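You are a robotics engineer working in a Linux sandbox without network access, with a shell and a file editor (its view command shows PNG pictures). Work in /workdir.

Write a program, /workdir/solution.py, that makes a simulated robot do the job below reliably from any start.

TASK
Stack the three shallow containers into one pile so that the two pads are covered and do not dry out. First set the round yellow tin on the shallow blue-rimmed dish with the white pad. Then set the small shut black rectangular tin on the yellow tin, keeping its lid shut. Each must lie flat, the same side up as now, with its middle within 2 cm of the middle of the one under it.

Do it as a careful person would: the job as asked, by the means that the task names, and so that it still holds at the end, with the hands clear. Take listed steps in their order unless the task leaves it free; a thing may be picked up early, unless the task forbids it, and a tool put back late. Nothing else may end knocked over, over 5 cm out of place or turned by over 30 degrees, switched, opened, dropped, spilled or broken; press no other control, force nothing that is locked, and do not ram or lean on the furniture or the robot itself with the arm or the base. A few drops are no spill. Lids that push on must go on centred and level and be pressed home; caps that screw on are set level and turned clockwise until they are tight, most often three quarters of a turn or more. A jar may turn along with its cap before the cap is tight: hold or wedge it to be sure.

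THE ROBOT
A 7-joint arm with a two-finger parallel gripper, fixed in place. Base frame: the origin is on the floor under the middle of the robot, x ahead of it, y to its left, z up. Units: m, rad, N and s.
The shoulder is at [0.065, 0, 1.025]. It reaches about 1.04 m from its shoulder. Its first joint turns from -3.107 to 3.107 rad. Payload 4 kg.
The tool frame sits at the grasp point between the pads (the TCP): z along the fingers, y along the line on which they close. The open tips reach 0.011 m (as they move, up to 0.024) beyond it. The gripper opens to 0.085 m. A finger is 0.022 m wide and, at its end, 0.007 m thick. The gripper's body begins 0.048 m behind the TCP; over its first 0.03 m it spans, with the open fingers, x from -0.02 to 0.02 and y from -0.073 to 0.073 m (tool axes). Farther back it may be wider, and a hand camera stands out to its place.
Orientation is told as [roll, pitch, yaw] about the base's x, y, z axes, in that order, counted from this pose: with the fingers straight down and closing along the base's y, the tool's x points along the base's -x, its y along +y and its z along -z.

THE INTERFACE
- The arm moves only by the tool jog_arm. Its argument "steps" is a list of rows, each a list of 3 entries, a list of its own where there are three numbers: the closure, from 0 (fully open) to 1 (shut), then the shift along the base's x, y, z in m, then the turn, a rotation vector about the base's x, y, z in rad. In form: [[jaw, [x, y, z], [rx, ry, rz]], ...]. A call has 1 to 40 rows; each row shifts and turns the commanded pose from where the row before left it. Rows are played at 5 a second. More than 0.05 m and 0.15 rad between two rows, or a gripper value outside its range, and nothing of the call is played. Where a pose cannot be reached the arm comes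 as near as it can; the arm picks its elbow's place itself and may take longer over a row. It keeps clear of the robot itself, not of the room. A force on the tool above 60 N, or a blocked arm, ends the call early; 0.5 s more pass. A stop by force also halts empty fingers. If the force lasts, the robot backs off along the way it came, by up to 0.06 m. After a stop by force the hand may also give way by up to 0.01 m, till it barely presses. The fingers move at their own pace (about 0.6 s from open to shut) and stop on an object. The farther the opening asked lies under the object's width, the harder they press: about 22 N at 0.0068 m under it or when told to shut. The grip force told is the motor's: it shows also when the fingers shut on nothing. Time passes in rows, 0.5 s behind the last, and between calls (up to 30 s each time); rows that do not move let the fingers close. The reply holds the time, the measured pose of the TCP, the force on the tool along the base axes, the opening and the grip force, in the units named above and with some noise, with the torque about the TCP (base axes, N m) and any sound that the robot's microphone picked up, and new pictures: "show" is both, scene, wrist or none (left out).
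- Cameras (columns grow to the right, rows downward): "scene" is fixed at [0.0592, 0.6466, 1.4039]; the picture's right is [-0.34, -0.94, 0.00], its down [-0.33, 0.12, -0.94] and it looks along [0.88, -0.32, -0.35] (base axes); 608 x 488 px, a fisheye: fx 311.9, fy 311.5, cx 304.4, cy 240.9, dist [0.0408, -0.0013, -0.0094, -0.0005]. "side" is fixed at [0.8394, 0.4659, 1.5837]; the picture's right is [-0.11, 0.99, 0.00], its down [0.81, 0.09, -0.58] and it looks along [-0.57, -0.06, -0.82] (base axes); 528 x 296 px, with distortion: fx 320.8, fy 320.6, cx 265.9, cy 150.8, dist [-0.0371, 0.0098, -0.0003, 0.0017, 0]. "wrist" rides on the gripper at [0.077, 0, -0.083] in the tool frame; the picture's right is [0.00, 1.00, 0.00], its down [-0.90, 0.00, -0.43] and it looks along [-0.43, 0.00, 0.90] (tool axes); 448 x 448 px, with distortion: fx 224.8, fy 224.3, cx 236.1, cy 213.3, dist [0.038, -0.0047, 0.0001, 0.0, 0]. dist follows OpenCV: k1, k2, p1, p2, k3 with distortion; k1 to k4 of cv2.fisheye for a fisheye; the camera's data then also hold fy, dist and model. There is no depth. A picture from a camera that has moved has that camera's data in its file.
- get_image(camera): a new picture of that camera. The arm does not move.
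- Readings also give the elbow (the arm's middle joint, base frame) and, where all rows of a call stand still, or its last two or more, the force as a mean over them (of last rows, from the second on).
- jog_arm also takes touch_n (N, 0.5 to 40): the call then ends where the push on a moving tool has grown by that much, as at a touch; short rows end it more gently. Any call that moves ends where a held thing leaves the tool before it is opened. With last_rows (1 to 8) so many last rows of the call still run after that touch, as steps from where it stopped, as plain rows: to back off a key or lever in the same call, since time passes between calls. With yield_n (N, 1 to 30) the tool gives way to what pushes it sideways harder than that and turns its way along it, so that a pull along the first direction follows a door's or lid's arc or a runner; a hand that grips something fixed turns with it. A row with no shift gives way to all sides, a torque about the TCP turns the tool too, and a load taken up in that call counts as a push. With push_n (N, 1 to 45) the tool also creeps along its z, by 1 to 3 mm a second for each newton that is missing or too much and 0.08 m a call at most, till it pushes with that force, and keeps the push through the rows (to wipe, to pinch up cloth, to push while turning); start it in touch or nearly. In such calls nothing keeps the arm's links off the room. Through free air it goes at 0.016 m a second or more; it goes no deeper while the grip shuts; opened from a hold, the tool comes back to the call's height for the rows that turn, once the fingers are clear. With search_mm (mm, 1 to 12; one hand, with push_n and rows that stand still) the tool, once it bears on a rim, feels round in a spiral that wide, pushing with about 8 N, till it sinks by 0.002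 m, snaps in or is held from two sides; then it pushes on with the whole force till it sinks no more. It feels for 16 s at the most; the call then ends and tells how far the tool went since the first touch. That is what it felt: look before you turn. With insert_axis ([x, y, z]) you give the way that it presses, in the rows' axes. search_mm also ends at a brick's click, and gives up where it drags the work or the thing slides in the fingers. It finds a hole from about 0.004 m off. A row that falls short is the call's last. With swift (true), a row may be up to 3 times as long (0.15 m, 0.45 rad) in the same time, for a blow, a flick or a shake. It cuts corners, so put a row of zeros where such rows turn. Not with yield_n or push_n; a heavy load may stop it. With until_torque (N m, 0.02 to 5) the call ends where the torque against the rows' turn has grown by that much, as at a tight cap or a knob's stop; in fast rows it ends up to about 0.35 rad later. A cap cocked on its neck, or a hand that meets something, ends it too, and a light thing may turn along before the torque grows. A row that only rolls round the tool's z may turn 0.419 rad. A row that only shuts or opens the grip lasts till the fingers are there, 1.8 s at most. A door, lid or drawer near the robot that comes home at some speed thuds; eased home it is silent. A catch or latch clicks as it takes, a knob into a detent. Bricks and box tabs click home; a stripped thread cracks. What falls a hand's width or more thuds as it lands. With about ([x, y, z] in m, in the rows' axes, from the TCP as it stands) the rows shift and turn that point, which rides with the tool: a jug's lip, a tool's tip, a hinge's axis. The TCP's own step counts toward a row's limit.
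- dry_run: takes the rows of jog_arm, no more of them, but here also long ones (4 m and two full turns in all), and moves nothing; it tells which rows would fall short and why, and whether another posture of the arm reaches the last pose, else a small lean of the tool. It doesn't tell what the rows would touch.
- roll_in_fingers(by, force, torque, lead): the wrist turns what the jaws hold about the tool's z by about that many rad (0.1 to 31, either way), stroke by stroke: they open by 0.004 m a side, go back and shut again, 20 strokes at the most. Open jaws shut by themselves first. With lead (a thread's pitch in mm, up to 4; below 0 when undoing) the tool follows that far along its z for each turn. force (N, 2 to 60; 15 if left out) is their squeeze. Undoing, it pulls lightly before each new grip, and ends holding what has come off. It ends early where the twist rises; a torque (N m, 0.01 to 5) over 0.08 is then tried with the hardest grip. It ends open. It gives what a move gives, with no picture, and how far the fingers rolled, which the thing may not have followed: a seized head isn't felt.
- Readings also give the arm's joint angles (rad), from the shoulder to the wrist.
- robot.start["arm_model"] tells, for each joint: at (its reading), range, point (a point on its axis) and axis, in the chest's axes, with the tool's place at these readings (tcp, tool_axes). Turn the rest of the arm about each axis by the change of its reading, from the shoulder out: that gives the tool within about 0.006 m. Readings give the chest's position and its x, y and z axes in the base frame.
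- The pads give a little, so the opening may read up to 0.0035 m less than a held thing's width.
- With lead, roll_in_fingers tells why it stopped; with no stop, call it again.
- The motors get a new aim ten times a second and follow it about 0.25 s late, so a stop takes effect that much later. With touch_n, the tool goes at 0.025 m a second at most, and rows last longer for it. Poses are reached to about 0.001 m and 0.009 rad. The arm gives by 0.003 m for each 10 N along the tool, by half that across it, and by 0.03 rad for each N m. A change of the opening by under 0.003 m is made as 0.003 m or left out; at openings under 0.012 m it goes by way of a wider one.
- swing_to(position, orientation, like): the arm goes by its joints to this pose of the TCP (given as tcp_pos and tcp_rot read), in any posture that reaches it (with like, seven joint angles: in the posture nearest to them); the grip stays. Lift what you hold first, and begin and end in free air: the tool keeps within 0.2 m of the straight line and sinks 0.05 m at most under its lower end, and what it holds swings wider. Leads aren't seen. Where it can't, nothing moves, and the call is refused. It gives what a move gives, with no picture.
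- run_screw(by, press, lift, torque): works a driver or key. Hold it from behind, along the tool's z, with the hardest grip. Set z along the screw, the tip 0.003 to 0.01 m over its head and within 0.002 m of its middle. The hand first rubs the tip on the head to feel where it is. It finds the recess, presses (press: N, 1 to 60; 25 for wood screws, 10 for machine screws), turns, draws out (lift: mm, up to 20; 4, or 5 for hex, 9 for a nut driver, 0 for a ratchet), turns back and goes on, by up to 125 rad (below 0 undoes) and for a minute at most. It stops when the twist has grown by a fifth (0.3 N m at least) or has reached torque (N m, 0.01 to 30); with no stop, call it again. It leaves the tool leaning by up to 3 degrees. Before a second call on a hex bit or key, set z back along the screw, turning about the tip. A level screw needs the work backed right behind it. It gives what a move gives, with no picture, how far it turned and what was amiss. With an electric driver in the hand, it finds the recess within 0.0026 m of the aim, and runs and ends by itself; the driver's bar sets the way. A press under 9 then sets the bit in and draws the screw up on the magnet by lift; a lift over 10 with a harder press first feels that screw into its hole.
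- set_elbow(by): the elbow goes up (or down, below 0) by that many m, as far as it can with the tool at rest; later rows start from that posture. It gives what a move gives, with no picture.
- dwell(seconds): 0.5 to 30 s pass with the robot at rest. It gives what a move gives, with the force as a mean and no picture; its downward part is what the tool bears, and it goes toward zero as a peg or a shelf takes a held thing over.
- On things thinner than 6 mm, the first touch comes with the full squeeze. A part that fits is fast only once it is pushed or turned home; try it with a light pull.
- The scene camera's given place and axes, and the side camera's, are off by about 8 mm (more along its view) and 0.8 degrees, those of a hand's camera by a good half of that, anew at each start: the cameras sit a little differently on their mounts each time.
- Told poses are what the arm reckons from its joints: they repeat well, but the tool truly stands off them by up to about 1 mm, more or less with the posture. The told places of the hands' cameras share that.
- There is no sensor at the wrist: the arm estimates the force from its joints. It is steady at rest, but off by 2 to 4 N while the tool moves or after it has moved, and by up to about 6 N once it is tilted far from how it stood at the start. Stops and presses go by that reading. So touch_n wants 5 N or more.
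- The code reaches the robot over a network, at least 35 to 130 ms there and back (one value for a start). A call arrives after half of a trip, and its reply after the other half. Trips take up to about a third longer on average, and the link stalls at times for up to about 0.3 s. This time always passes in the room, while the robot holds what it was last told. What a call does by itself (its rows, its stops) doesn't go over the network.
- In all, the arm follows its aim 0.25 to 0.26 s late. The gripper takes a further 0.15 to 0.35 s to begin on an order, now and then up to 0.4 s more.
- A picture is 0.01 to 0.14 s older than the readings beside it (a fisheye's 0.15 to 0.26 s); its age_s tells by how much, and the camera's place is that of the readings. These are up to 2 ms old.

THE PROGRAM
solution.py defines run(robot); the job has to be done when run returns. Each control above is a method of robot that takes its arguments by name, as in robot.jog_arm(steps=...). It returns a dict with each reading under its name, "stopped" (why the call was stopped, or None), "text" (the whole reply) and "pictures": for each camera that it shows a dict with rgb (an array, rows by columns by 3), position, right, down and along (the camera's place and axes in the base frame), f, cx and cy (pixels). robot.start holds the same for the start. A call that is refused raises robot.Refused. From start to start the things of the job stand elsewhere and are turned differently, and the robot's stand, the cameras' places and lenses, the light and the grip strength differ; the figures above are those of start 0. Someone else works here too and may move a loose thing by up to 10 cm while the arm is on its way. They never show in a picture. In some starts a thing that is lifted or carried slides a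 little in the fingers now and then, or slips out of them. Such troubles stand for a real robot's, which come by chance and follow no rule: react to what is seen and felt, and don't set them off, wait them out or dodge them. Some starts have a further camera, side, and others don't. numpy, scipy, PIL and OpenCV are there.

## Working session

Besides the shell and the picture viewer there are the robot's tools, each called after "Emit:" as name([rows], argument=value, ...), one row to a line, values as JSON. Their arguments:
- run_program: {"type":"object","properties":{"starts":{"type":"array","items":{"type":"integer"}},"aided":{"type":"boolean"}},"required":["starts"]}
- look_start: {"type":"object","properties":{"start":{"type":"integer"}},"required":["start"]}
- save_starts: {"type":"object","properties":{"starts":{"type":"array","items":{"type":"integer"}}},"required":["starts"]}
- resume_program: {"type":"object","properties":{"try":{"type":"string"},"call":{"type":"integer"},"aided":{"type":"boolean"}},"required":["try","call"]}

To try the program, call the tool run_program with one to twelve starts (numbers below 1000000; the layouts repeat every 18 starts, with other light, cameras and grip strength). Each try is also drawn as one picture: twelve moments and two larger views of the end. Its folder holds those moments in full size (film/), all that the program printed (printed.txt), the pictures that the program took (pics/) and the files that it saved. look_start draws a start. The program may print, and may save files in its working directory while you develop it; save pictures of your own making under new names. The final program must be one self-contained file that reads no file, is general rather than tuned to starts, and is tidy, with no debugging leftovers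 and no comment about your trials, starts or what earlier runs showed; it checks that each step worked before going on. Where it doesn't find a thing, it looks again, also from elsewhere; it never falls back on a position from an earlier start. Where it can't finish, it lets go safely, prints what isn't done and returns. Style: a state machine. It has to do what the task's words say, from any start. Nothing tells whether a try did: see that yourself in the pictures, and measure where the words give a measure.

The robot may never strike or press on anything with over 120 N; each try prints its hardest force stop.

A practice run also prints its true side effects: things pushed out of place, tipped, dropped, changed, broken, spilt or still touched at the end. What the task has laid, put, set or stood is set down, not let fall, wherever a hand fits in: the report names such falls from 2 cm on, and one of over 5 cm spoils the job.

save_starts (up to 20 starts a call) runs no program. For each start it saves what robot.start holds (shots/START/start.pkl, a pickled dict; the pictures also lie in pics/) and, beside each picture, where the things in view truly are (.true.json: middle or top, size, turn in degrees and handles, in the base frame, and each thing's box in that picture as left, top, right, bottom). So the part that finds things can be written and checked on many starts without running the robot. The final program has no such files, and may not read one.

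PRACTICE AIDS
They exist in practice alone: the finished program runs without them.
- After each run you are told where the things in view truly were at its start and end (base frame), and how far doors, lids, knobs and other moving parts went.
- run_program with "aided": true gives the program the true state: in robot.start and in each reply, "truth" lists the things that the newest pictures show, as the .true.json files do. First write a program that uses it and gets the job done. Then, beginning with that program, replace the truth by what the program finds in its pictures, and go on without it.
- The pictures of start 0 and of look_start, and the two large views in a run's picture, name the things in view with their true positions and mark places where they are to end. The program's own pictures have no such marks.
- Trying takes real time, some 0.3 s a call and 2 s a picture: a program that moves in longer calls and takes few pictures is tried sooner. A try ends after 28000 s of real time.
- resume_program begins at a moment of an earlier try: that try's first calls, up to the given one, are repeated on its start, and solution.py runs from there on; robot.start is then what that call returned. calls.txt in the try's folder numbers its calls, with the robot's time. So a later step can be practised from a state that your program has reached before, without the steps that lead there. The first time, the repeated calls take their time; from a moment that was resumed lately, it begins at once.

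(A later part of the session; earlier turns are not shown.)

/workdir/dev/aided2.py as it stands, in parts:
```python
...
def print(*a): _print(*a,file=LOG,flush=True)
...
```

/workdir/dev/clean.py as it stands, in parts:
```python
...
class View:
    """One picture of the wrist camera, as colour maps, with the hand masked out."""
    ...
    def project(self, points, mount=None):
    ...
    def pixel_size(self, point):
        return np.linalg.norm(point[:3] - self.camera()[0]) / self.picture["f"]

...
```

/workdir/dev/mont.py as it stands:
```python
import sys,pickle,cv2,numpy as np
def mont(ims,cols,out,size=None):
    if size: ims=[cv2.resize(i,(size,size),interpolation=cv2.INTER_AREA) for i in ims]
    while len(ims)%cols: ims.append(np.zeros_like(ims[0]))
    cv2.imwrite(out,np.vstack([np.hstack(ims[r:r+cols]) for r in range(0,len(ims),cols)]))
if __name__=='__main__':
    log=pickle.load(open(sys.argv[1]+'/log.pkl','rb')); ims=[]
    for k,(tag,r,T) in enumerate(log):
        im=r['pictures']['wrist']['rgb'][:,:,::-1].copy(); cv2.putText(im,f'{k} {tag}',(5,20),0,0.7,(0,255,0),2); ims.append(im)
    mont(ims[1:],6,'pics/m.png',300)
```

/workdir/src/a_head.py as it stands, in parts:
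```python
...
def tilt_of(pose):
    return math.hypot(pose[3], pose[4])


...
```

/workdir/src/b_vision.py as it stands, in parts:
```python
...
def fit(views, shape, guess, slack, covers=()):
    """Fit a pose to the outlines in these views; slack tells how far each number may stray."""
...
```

```bash
cd /workdir && sed -n '438,576p' runs/005_start8/trace.txt | grep -v "cand blue\|cand yellow" | cut -c1-190; python3 - <<'E'
import pickle
L=pickle.load(open('runs/005_start8/log.pkl','rb'))
print(L['views'][-1]['truth']['pick tin'])
E
```

```text
== 245.5 do_set_down load=black tin base=yellow tin
    248.3 tcp [0.4058 0.4031 0.8959] h 101 l -0 w 0.044 gf 39.4 F [-1.0, 0.2, 2.1] q [0.6, 0.7, -0.5, 1.4, 0.3, 1.1, 0.7] stopped in row 10: the force on the tool changed b 
    249.9 tcp [0.4058 0.4031 0.8959] h 101 l -0 w 0.0599 gf 0.1 F [-0.7, 0.3, 1.5] q [0.6, 0.7, -0.5, 1.4, 0.3, 1.1, 0.7]  
    251.1 tcp [0.4058 0.4029 0.9358] h 101 l 0 w 0.0599 gf 0.0 F [1.5, 2.3, -1.1] q [0.6, 0.7, -0.5, 1.3, 0.3, 1.2, 0.7]  
== 251.1 do_assess load=black tin base=yellow tin
    254.1 tcp [0.3320 0.3143 0.9669] h 49 l 25 w 0.0848 gf 0.0 F [2.1, 0.2, 1.4] q [0.5, 0.1, -0.4, 2.1, 0.1, 0.5, -0.1]  
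   view 65
     cand black tin [0.4048 0.4025 0.8884 0 0 12] v1.00 s0.88
   spot black tin True [0.4048 0.4025 0.8884 0 0 12] truth [0.406, 0.403, 0.877] tilt 0 yaw -169.0
   spot yellow tin True [0.4049 0.4030 0.8677 0 0 0] truth [0.404, 0.401, 0.867] tilt 0 yaw -149.0
   spot blue-rimmed dish True [0.4044 0.4000 0.8562 0 0 0] truth [0.404, 0.398, 0.856] tilt 0 yaw 71.0
== 254.1 do_approach load=black tin base=yellow tin
    255.2 tcp [0.3310 0.3147 0.9802] h 50 l 25 w 0.0848 gf 0.1 F [3.2, 0.0, 0.7] q [0.5, 0.1, -0.4, 2.1, 0.1, 0.5, -0.0]  
   view 66
     cand black tin [0.4050 0.4029 0.8876 0 0 11] v1.00 s0.83 [0.3194 0.3136 0.8846 0 0 46] v1.00 s0.50 [0.3251 0.3079 0.8851 0 0 43] v1.00 s0.48
   spot black tin True [0.4050 0.4029 0.8876 0 0 11] truth [0.406, 0.403, 0.877] tilt 0 yaw -169.0
   spot yellow tin True [0.4049 0.4031 0.8677 0 0 0] truth [0.404, 0.401, 0.867] tilt 0 yaw -149.0
   spot blue-rimmed dish True [0.4043 0.3999 0.8562 0 0 0] truth [0.404, 0.398, 0.856] tilt 0 yaw 71.0
    258.0 tcp [0.4044 0.4030 0.9387] h 11 l 0 w 0.0459 gf 0.1 F [0.2, 1.1, -0.2] q [0.7, 0.6, -0.2, 1.4, 0.1, 1.2, -0.8]  
   view 67
     cand black tin [0.4094 0.4064 0.8885 0 0 11] v1.00 s0.69
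   spot black tin False [0.4050 0.4029 0.8876 0 0 11] truth [0.406, 0.403, 0.877] tilt 0 yaw -169.0
!! Trouble the black tin is no longer seen under the hand
grasp Grasp(tcp=array([0.58742253, 0.34689812, 0.87318995]), heading=np.float64(0.5757590239999937), lean=np.float64(0.0), width=0.0435, opening=0.0595)
== 258.0 do_recover load=black tin base=yellow tin
== 258.0 do_assess load=black tin base=yellow tin
    260.7 tcp [0.3319 0.3155 0.9804] h 50 l 25 w 0.0848 gf 0.1 F [1.7, 1.0, 0.2] q [0.5, 0.1, -0.4, 2.1, 0.1, 0.5, -0.1]  
   view 68
     cand black tin [0.4048 0.4027 0.8882 0 0 12] v1.00 s0.83 [0.3219 0.3106 0.8831 0 0 44] v1.00 s0.48
   spot black tin True [0.4048 0.4027 0.8882 0 0 12] truth [0.406, 0.403, 0.877] tilt 0 yaw -169.0
   spot yellow tin True [0.4047 0.4031 0.8677 0 0 0] truth [0.404, 0.401, 0.867] tilt 0 yaw -149.0
   spot blue-rimmed dish True [0.4041 0.3999 0.8562 0 0 0] truth [0.404, 0.398, 0.856] tilt 0 yaw 71.0
== 260.7 do_approach load=black tin base=yellow tin
    261.8 tcp [0.3317 0.3156 0.9799] h 50 l 25 w 0.0848 gf 0.2 F [1.8, 1.2, 0.1] q [0.5, 0.1, -0.4, 2.1, 0.1, 0.5, -0.1]  
   view 69
     cand black tin [0.4048 0.4027 0.8876 0 0 11] v1.00 s0.88 [0.3193 0.3127 0.8809 0 0 44] v1.00 s0.46 [0.3253 0.3067 0.8814 0 0 43] v1.00 s0.44
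   spot black tin True [0.4048 0.4027 0.8876 0 0 11] truth [0.406, 0.403, 0.877] tilt 0 yaw -169.0
   spot yellow tin True [0.4047 0.4028 0.8677 0 0 0] truth [0.404, 0.401, 0.867] tilt 0 yaw -149.0
   spot blue-rimmed dish True [0.4042 0.3996 0.8562 0 0 0] truth [0.404, 0.398, 0.856] tilt 0 yaw 71.0
    264.5 tcp [0.4039 0.4028 0.9388] h 11 l -0 w 0.0459 gf 0.0 F [-0.6, 0.8, 1.2] q [0.7, 0.6, -0.2, 1.4, 0.1, 1.2, -0.8]  
   view 70
     cand black tin [0.4093 0.4058 0.8881 0 0 11] v1.00 s0.69 [0.3070 0.3201 0.8890 0 0 90] v0.23 s0.73
   spot black tin False [0.4048 0.4027 0.8876 0 0 11] truth [0.406, 0.403, 0.877] tilt 0 yaw -169.0
!! Trouble the black tin is no longer seen under the hand
grasp Grasp(tcp=array([0.58742253, 0.34689812, 0.87318995]), heading=np.float64(0.5757590239999937), lean=np.float64(0.0), width=0.0435, opening=0.0595)
== 264.5 do_recover load=black tin base=yellow tin
== 264.5 do_assess load=black tin base=yellow tin
    267.2 tcp [0.3309 0.3154 0.9806] h 50 l 25 w 0.0848 gf 0.1 F [0.8, 2.1, 0.5] q [0.5, 0.1, -0.4, 2.1, 0.1, 0.5, -0.1]  
   view 71
     cand black tin [0.4049 0.4026 0.8884 0 0 12] v1.00 s0.88 [0.3229 0.3100 0.8851 0 0 44] v1.00 s0.48
   spot black tin True [0.4049 0.4026 0.8884 0 0 12] truth [0.406, 0.403, 0.877] tilt 0 yaw -169.0
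   spot yellow tin True [0.4049 0.4030 0.8677 0 0 0] truth [0.404, 0.401, 0.867] tilt 0 yaw -149.0
   spot blue-rimmed dish True [0.4044 0.3998 0.8562 0 0 0] truth [0.404, 0.398, 0.856] tilt 0 yaw 71.0
== 267.2 do_approach load=black tin base=yellow tin
    268.3 tcp [0.3311 0.3155 0.9800] h 50 l 25 w 0.0848 gf 0.1 F [1.0, 1.6, 0.4] q [0.5, 0.1, -0.4, 2.1, 0.1, 0.5, -0.1]  
   view 72
     cand black tin [0.4050 0.4029 0.8870 0 0 11] v1.00 s0.83 [0.3193 0.3132 0.8817 0 0 45] v1.00 s0.50
   spot black tin True [0.4050 0.4029 0.8870 0 0 11] truth [0.406, 0.403, 0.877] tilt 0 yaw -169.0
   spot yellow tin True [0.4049 0.4030 0.8677 0 0 0] truth [0.404, 0.401, 0.867] tilt 0 yaw -149.0
   spot blue-rimmed dish True [0.4043 0.3998 0.8562 0 0 0] truth [0.404, 0.398, 0.856] tilt 0 yaw 71.0
    271.1 tcp [0.4053 0.4023 0.9386] h 11 l 0 w 0.0459 gf 0.1 F [0.5, 0.2, 1.4] q [0.8, 0.6, -0.2, 1.4, 0.1, 1.2, -0.7]  
   view 73
     cand black tin [0.4094 0.4035 0.8876 0 0 12] v1.00 s0.71 [0.3112 0.3199 0.8886 0 0 91] v0.23 s0.73
   spot black tin True [0.4094 0.4035 0.8876 0 0 12] truth [0.406, 0.403, 0.877] tilt 0 yaw -169.0
grasp Grasp(tcp=array([0.40943811, 0.40349451, 0.90693623]), heading=np.float64(0.20177461372161365), lean=np.float64(0.0), width=0.03, opening=0.046)
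== 271.1 do_grasp load=black tin base=yellow tin
    272.1 tcp [0.4090 0.4041 0.9390] h 12 l -0 w 0.0459 gf 0.1 F [-0.4, -0.2, -0.3] q [0.8, 0.6, -0.2, 1.3, 0.1, 1.2, -0.7]  
    274.5 tcp [0.4094 0.4030 0.9061] h 12 l -0 w 0.0459 gf 0.1 F [0.3, 0.3, -0.4] q [0.8, 0.7, -0.2, 1.4, 0.1, 1.1, -0.7]  
    276.6 tcp [0.4098 0.4044 0.9110] h 12 l 0 w 0.0181 gf 5.4 F [-0.1, 0.6, 7.4] q [0.8, 0.7, -0.2, 1.4, 0.1, 1.1, -0.7]  
!! Trouble the jaws did not close on the black tin
== 276.6 do_recover load=black tin base=yellow tin
    278.5 tcp [0.4098 0.4045 0.9112] h 12 l 0 w 0.0459 gf 0.0 F [-0.3, 0.2, 1.3] q [0.8, 0.7, -0.2, 1.4, 0.1, 1.1, -0.7]  
== 278.5 do_assess load=black tin base=yellow tin
    281.1 tcp [0.3349 0.3146 0.9752] h 49 l 25 w 0.0853 gf 0.0 F [1.9, 0.7, 0.8] q [0.5, 0.1, -0.4, 2.1, 0.1, 0.5, -0.0]  
   view 74
     cand black tin [0.4066 0.3980 0.8879 0 0 13] v1.00 s0.81 [0.3203 0.3096 0.8669 0 0 46] v1.00 s0.50
   spot black tin True [0.4066 0.3980 0.8879 0 0 13] truth [0.408, 0.398, 0.877] tilt 0 yaw -168.0
   spot yellow tin True [0.4048 0.4029 0.8677 0 0 0] truth [0.404, 0.401, 0.867] tilt 0 yaw -149.0
   spot blue-rimmed dish True [0.4042 0.3998 0.8562 0 0 0] truth [0.404, 0.398, 0.856] tilt 0 yaw 71.0
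== 281.1 do_approach load=black tin base=yellow tin
    282.2 tcp [0.3317 0.3116 0.9799] h 49 l 25 w 0.0853 gf 0.0 F [2.3, 0.3, 0.2] q [0.5, 0.1, -0.4, 2.1, 0.1, 0.5, -0.1]  
   view 75
     cand black tin [0.4065 0.3981 0.8879 0 0 13] v1.00 s0.81 [0.3210 0.3126 0.8896 0 0 45] v1.00 s0.48
   spot black tin True [0.4065 0.3981 0.8879 0 0 13] truth [0.408, 0.398, 0.877] tilt 0 yaw -168.0
   spot yellow tin True [0.4048 0.4031 0.8677 0 0 0] truth [0.404, 0.401, 0.867] tilt 0 yaw -149.0
   spot blue-rimmed dish True [0.4043 0.4000 0.8562 0 0 0] truth [0.404, 0.398, 0.856] tilt 0 yaw 71.0
    285.0 tcp [0.4068 0.3980 0.9393] h 13 l 0 w 0.0459 gf 0.1 F [0.6, 0.9, 0.0] q [0.7, 0.6, -0.2, 1.4, 0.1, 1.2, -0.7]  
   view 76
     cand black tin [0.4082 0.4002 0.8797 0 0 12] v1.00 s0.85 [0.3791 0.3027 0.8907 0 0 45] v0.25 s0.92
   spot black tin True [0.4076 0.4001 0.8782 0 0 12] truth [0.408, 0.398, 0.877] tilt 0 yaw -168.0
grasp Grasp(tcp=array([0.40761277, 0.40007218, 0.89756726]), heading=np.float64(0.20757121423700664), lean=np.float64(0.0), width=0.03, opening=0.046)
== 285.0 do_grasp load=black tin base=yellow tin
    286.1 tcp [0.4081 0.3999 0.9397] h 12 l 0 w 0.0459 gf 0.2 F [1.3, 2.1, 0.2] q [0.7, 0.6, -0.2, 1.4, 0.1, 1.2, -0.7]  
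    288.8 tcp [0.4077 0.4001 0.8975] h 12 l 0 w 0.0459 gf 0.1 F [-0.2, 1.8, -0.3] q [0.7, 0.7, -0.2, 1.4, 0.1, 1.1, -0.7]  
    290.4 tcp [0.4077 0.4000 0.8977] h 12 l 0 w 0.0308 gf 41.2 F [-0.3, 1.5, 0.4] q [0.7, 0.7, -0.2, 1.4, 0.1, 1.1, -0.7]  
== 290.4 do_lift load=black tin base=yellow tin
    291.8 tcp [0.4077 0.4004 0.9094] h 12 l -0 w 0.0308 gf 41.2 F [-0.2, 1.6, -1.3] q [0.7, 0.7, -0.2, 1.4, 0.1, 1.1, -0.7]  
   view 77
   in hand [-0.1 -0.  19.5] [0.4075 0.4003 0.8899 0 0 12] ([0.407, 0.4, 0.89], 3)
== 291.8 do_carry load=black tin base=yellow tin
    292.8 tcp [0.4051 0.4031 0.9100] h 12 l 0 w 0.0308 gf 41.2 F [-0.4, 0.8, -0.4] q [0.7, 0.6, -0.2, 1.4, 0.1, 1.1, -0.7]  
   view 78
   in hand [-0.1 -0.  19.5] [0.4050 0.4031 0.8905 0 0 12] ([0.405, 0.403, 0.89], 3)
   spot yellow tin True [0.4037 0.4020 0.8677 0 0 0] truth [0.404, 0.401, 0.867] tilt 0 yaw -149.0
== 292.8 do_set_down load=black tin base=yellow tin
    295.4 tcp [0.4051 0.4028 0.8977] h 12 l 0 w 0.0308 gf 41.2 F [0.0, -0.6, 1.2] q [0.8, 0.7, -0.2, 1.4, 0.1, 1.1, -0.8] stopped in row 10: the force on the tool changed b 
    297.0 tcp [0.4051 0.4028 0.8977] h 12 l 0 w 0.0464 gf 0.1 F [0.2, -0.5, 0.1] q [0.8, 0.7, -0.2, 1.4, 0.1, 1.1, -0.8]  
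    298.2 tcp [0.4056 0.4025 0.9380] h 12 l 0 w 0.0464 gf 0.1 F [0.5, 0.5, -1.6] q [0.7, 0.6, -0.2, 1.4, 0.1, 1.2, -0.7]  
== 298.2 do_assess load=black tin base=yellow tin
    300.7 tcp [0.3313 0.3154 0.9701] h 50 l 25 w 0.0853 gf 0.1 F [0.9, 0.9, 2.0] q [0.5, 0.1, -0.4, 2.1, 0.1, 0.5, -0.1]  
   view 79
     cand black tin [0.4044 0.4033 0.8807 0 0 12] v1.00 s0.88 [0.3166 0.3131 0.8671 0 0 46] v1.00 s0.48
   spot black tin True [0.4048 0.4041 0.8782 0 0 11] truth [0.405, 0.402, 0.877] tilt 0 yaw -168.0
   spot yellow tin True [0.4049 0.4029 0.8677 0 0 0] truth [0.404, 0.401, 0.867] tilt 0 yaw -149.0
   spot blue-rimmed dish True [0.4043 0.3998 0.8562 0 0 0] truth [0.404, 0.398, 0.856] tilt 0 yaw 71.0
== 300.7 do_verify load=black tin base=yellow tin
    303.7 tcp [0.4270 0.2909 0.9589] h 102 l 25 w 0.0853 gf 0.1 F [-0.1, 1.1, 0.5] q [-0.2, 0.6, -0.9, 1.7, 0.0, 0.9, 1.2]  
   view 80
    308.0 tcp [0.2913 0.4068 0.9616] h -2 l 25 w 0.0853 gf 0.1 F [2.1, 0.3, 0.4] q [1.6, 0.4, 0.4, 1.8, 0.4, 0.9, -1.5]  
   view 81
{'name': 'pick tin', 'centre': [0.405, 0.402, 0.877], 'size': [0.044, 0.03, 0.009], 'yaw': -168.0, 'tilt': 0, 'foot_top_z': [0.873, 0.882]}
```

```bash
cd /workdir && cat > dev/show.py <<'E'
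import sys,pickle,cv2,numpy as np
sys.path.insert(0,'/workdir/dev')
from mont import mont
import clean as C
def crop(v,name='pick tin',half=0.05,size=300):
    V=C.View(v['picture'],v['tcp'],v['axes'],v['width'],v['mount'])
    p=np.array(v['truth'][name]['centre']); c=V.project(p[None])[0]; r=half/V.pixel_size(p)
    M=np.array([[size/(2*r),0,size/2-c[0]*size/(2*r)],[0,size/(2*r),size/2-c[1]*size/(2*r)]])
    return cv2.warpAffine(v['picture']['rgb'][:,:,::-1],M,(size,size),flags=cv2.INTER_CUBIC)
if __name__=='__main__':
    L=pickle.load(open(sys.argv[1]+'/log.pkl','rb'))['views']; ims=[]
    full='full' in sys.argv
    for k in [int(a) for a in sys.argv[2:] if a.lstrip('-').isdigit()]:
        im=L[k]['picture']['rgb'][:,:,::-1].copy() if full else crop(L[k],'oil pad tin' if 'yellow' in sys.argv else 'pick tin',0.08 if 'yellow' in sys.argv else 0.05)
        cv2.putText(im,str(k),(5,20),0,0.7,(0,255,0),2); ims.append(im)
    mont(ims,min(len(ims),3 if full else 5),'pics/m.png')
E
python3 dev/show.py runs/005_start8 28 30 33 34 36 37 39 40 43 45 47 48 50 65 67 74 76 77 79 80
```

```text
(no output)
```

View /workdir/pics/m.png

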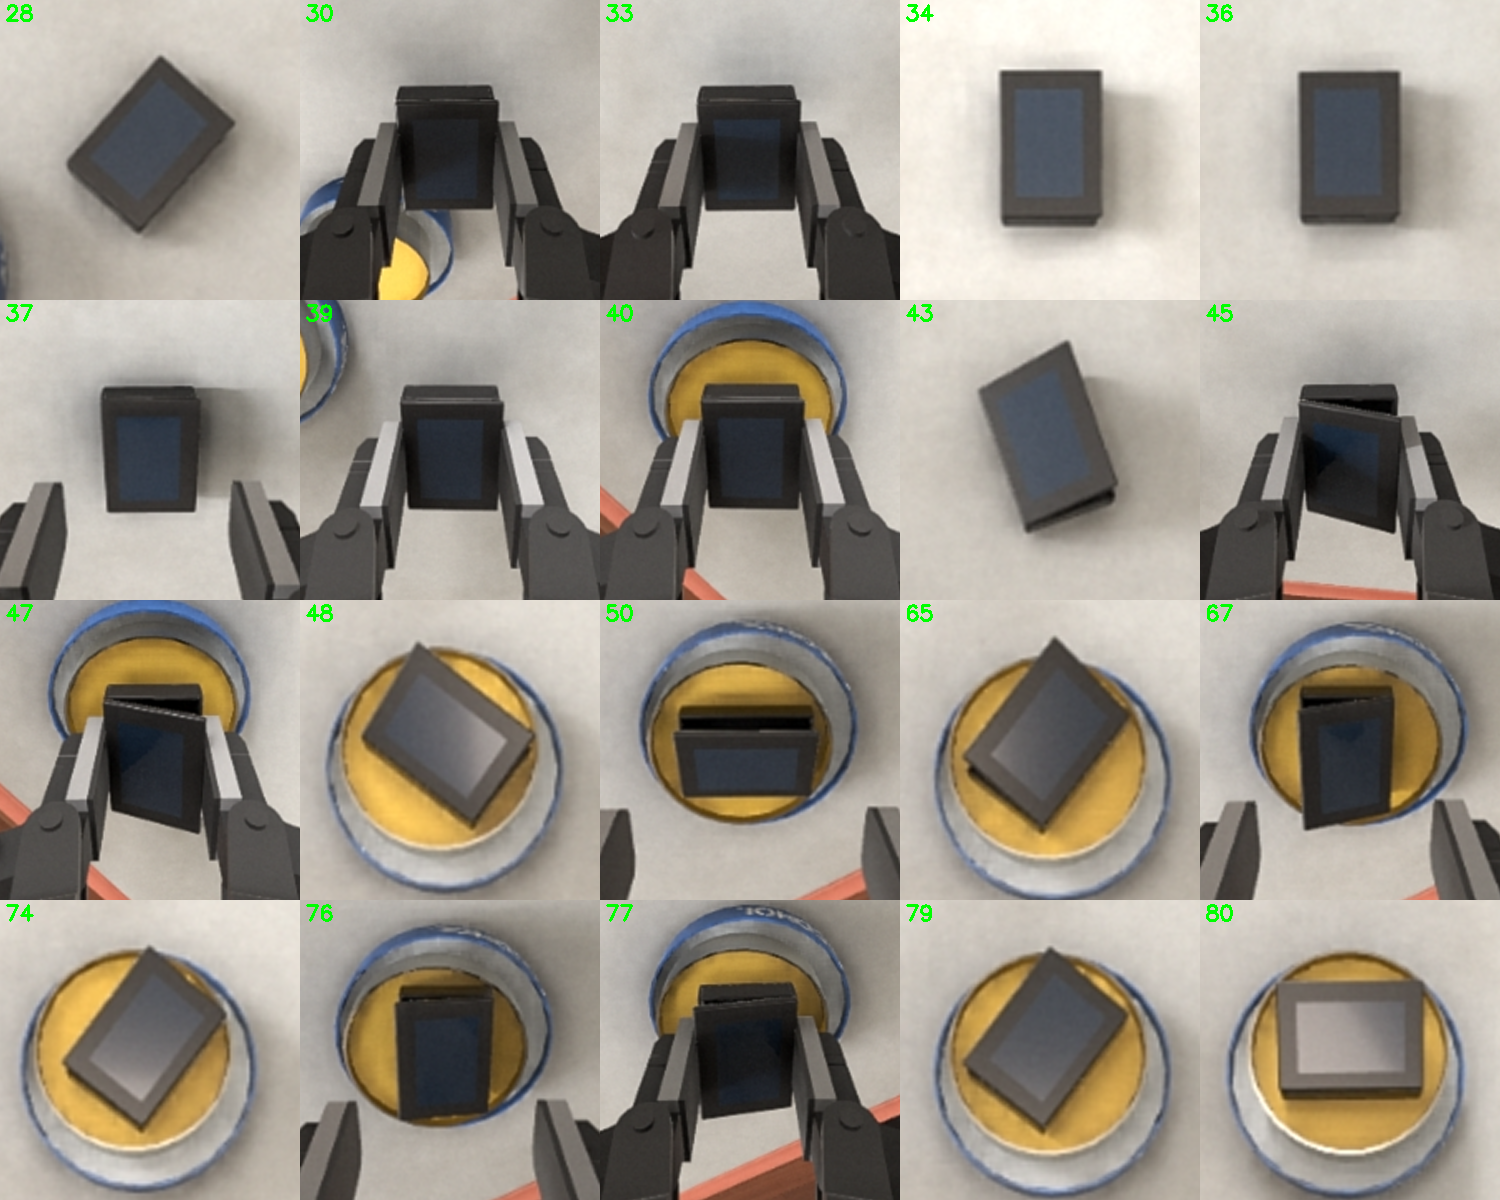

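```bash
cd /workdir && cat > dev/t1.py <<'E'
import sys,pickle,numpy as np,math,time
sys.path.insert(0,'dev'); import clean as C
def V(v): return C.View(v['picture'],v['tcp'],v['axes'],v['width'],v['mount'])
def f(p): return ' '.join(['%.4f'%v for v in p[:3]]+['%.0f'%math.degrees(v) for v in p[3:]])
for run,groups in (('runs/005_start8',[[28],[34],[36],[43],[48],[50],[65],[67],[74],[76],[79],[80],[81],[79,80,81],[80,81],[48,50],[65,67],[74,76]]),('runs/005_start2',[[-3],[-2],[-1],[-3,-2,-1],[-2,-1]])):
    L=pickle.load(open(run+'/log.pkl','rb'))['views']
    for g in groups:
        t=L[g[0]]['truth']['pick tin']; vs=[V(L[k]) for k in g]
        p=np.array([*t['centre'][:2],t['centre'][2]+0.0012,0,0,math.radians(t['yaw'])])
        a=C.fit(vs,C.BLACK,p,[.02,.02,0,0,0,.3]); t0=time.time(); b=C.fit(vs,C.BLACK,p,[.02,.02,.01,.3,.3,.3])
        print(g,'flat d',np.round((a.pose-p)[:2]*1000,1),'s%.2f'%a.support,'| free d',np.round((b.pose-p)[:3]*1000,1),'tilt %.1f s%.2f'%(math.degrees(C.tilt_of(b.pose)),b.support),'%.2fs'%(time.time()-t0))
E
python3 dev/t1.py
```

```text
[28] flat d [0.1 0.3] s1.00 | free d [ 0.6  0.7 -1.4] tilt 0.8 s1.00 0.01s
[34] flat d [-0.3 -0.6] s1.00 | free d [-0.8 -0.9  1.8] tilt 3.5 s1.00 0.01s
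[36] flat d [-0.4 -0.1] s1.00 | free d [-0.9 -0.5  2.1] tilt 4.4 s1.00 0.01s
[43] flat d [0.9 0.9] s0.83 | free d [-0.1 -0.   5.1] tilt 15.0 s1.00 0.01s
[48] flat d [1.2 2.4] s0.62 | free d [-5.2 -3.3 22.9] tilt 18.3 s0.58 0.02s
[50] flat d [-0.   1.4] s0.92 | free d [ 6.6  0.7 12.5] tilt 17.9 s0.85 0.01s
[65] flat d [0.3 2.7] s0.67 | free d [-2.  -1.3 13.9] tilt 16.4 s0.96 0.01s
[67] flat d [-0.2  1.3] s0.81 | free d [1.5 2.7 5.2] tilt 22.7 s0.75 0.02s
[74] flat d [-0.3  2.8] s0.81 | free d [-2.6 -1.2 16. ] tilt 22.7 s0.94 0.01s
[76] flat d [-0.4  2.1] s0.90 | free d [2.6 3.3 8.7] tilt 6.8 s0.69 0.02s
[79] flat d [-0.2  2.1] s0.88 | free d [-1.8 -0.8  9.4] tilt 17.9 s0.96 0.01s
[80] flat d [-0.2  1.2] s0.69 | free d [ 1.3 -2.8 10.9] tilt 22.2 s0.67 0.04s
[81] flat d [-0.2  2. ] s0.94 | free d [ 0.3  1.9 -1.4] tilt 4.9 s0.96 0.01s
[79, 80, 81] flat d [-0.2  2. ] s0.81 | free d [-0.4  2.   0.9] tilt 2.9 s0.81 0.03s
[80, 81] flat d [-0.3  2. ] s0.74 | free d [-0.5  2.   0.9] tilt 3.3 s0.80 0.02s
[48, 50] flat d [0.2 1.8] s0.77 | free d [1.2 1.7 2.6] tilt 8.5 s0.81 0.02s
[65, 67] flat d [0.1 1.6] s0.69 | free d [-0.1  1.4  3.3] tilt 10.2 s0.77 0.02s
[74, 76] flat d [-0.3  2.1] s0.79 | free d [-0.2  2.2  0.6] tilt 2.7 s0.93 0.02s
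[-3] flat d [-0.3 -1.3] s0.98 | free d [-0.2 -1.5  0.8] tilt 9.0 s1.00 0.01s
[-2] flat d [ 0.  -0.9] s1.00 | free d [ 0.6  0.8 -4.1] tilt 0.8 s1.00 0.01s
[-1] flat d [-0.4 -1.3] s0.83 | free d [-4.9  2.2 18.7] tilt 18.0 s0.52 0.02s
[-3, -2, -1] flat d [-0.3 -1.2] s0.89 | free d [-0.3 -1.1 -0.1] tilt 4.2 s0.93 0.03s
[-2, -1] flat d [-0.2 -1.1] s0.84 | free d [-0.4 -1.   0.5] tilt 4.6 s0.84 0.03s
```

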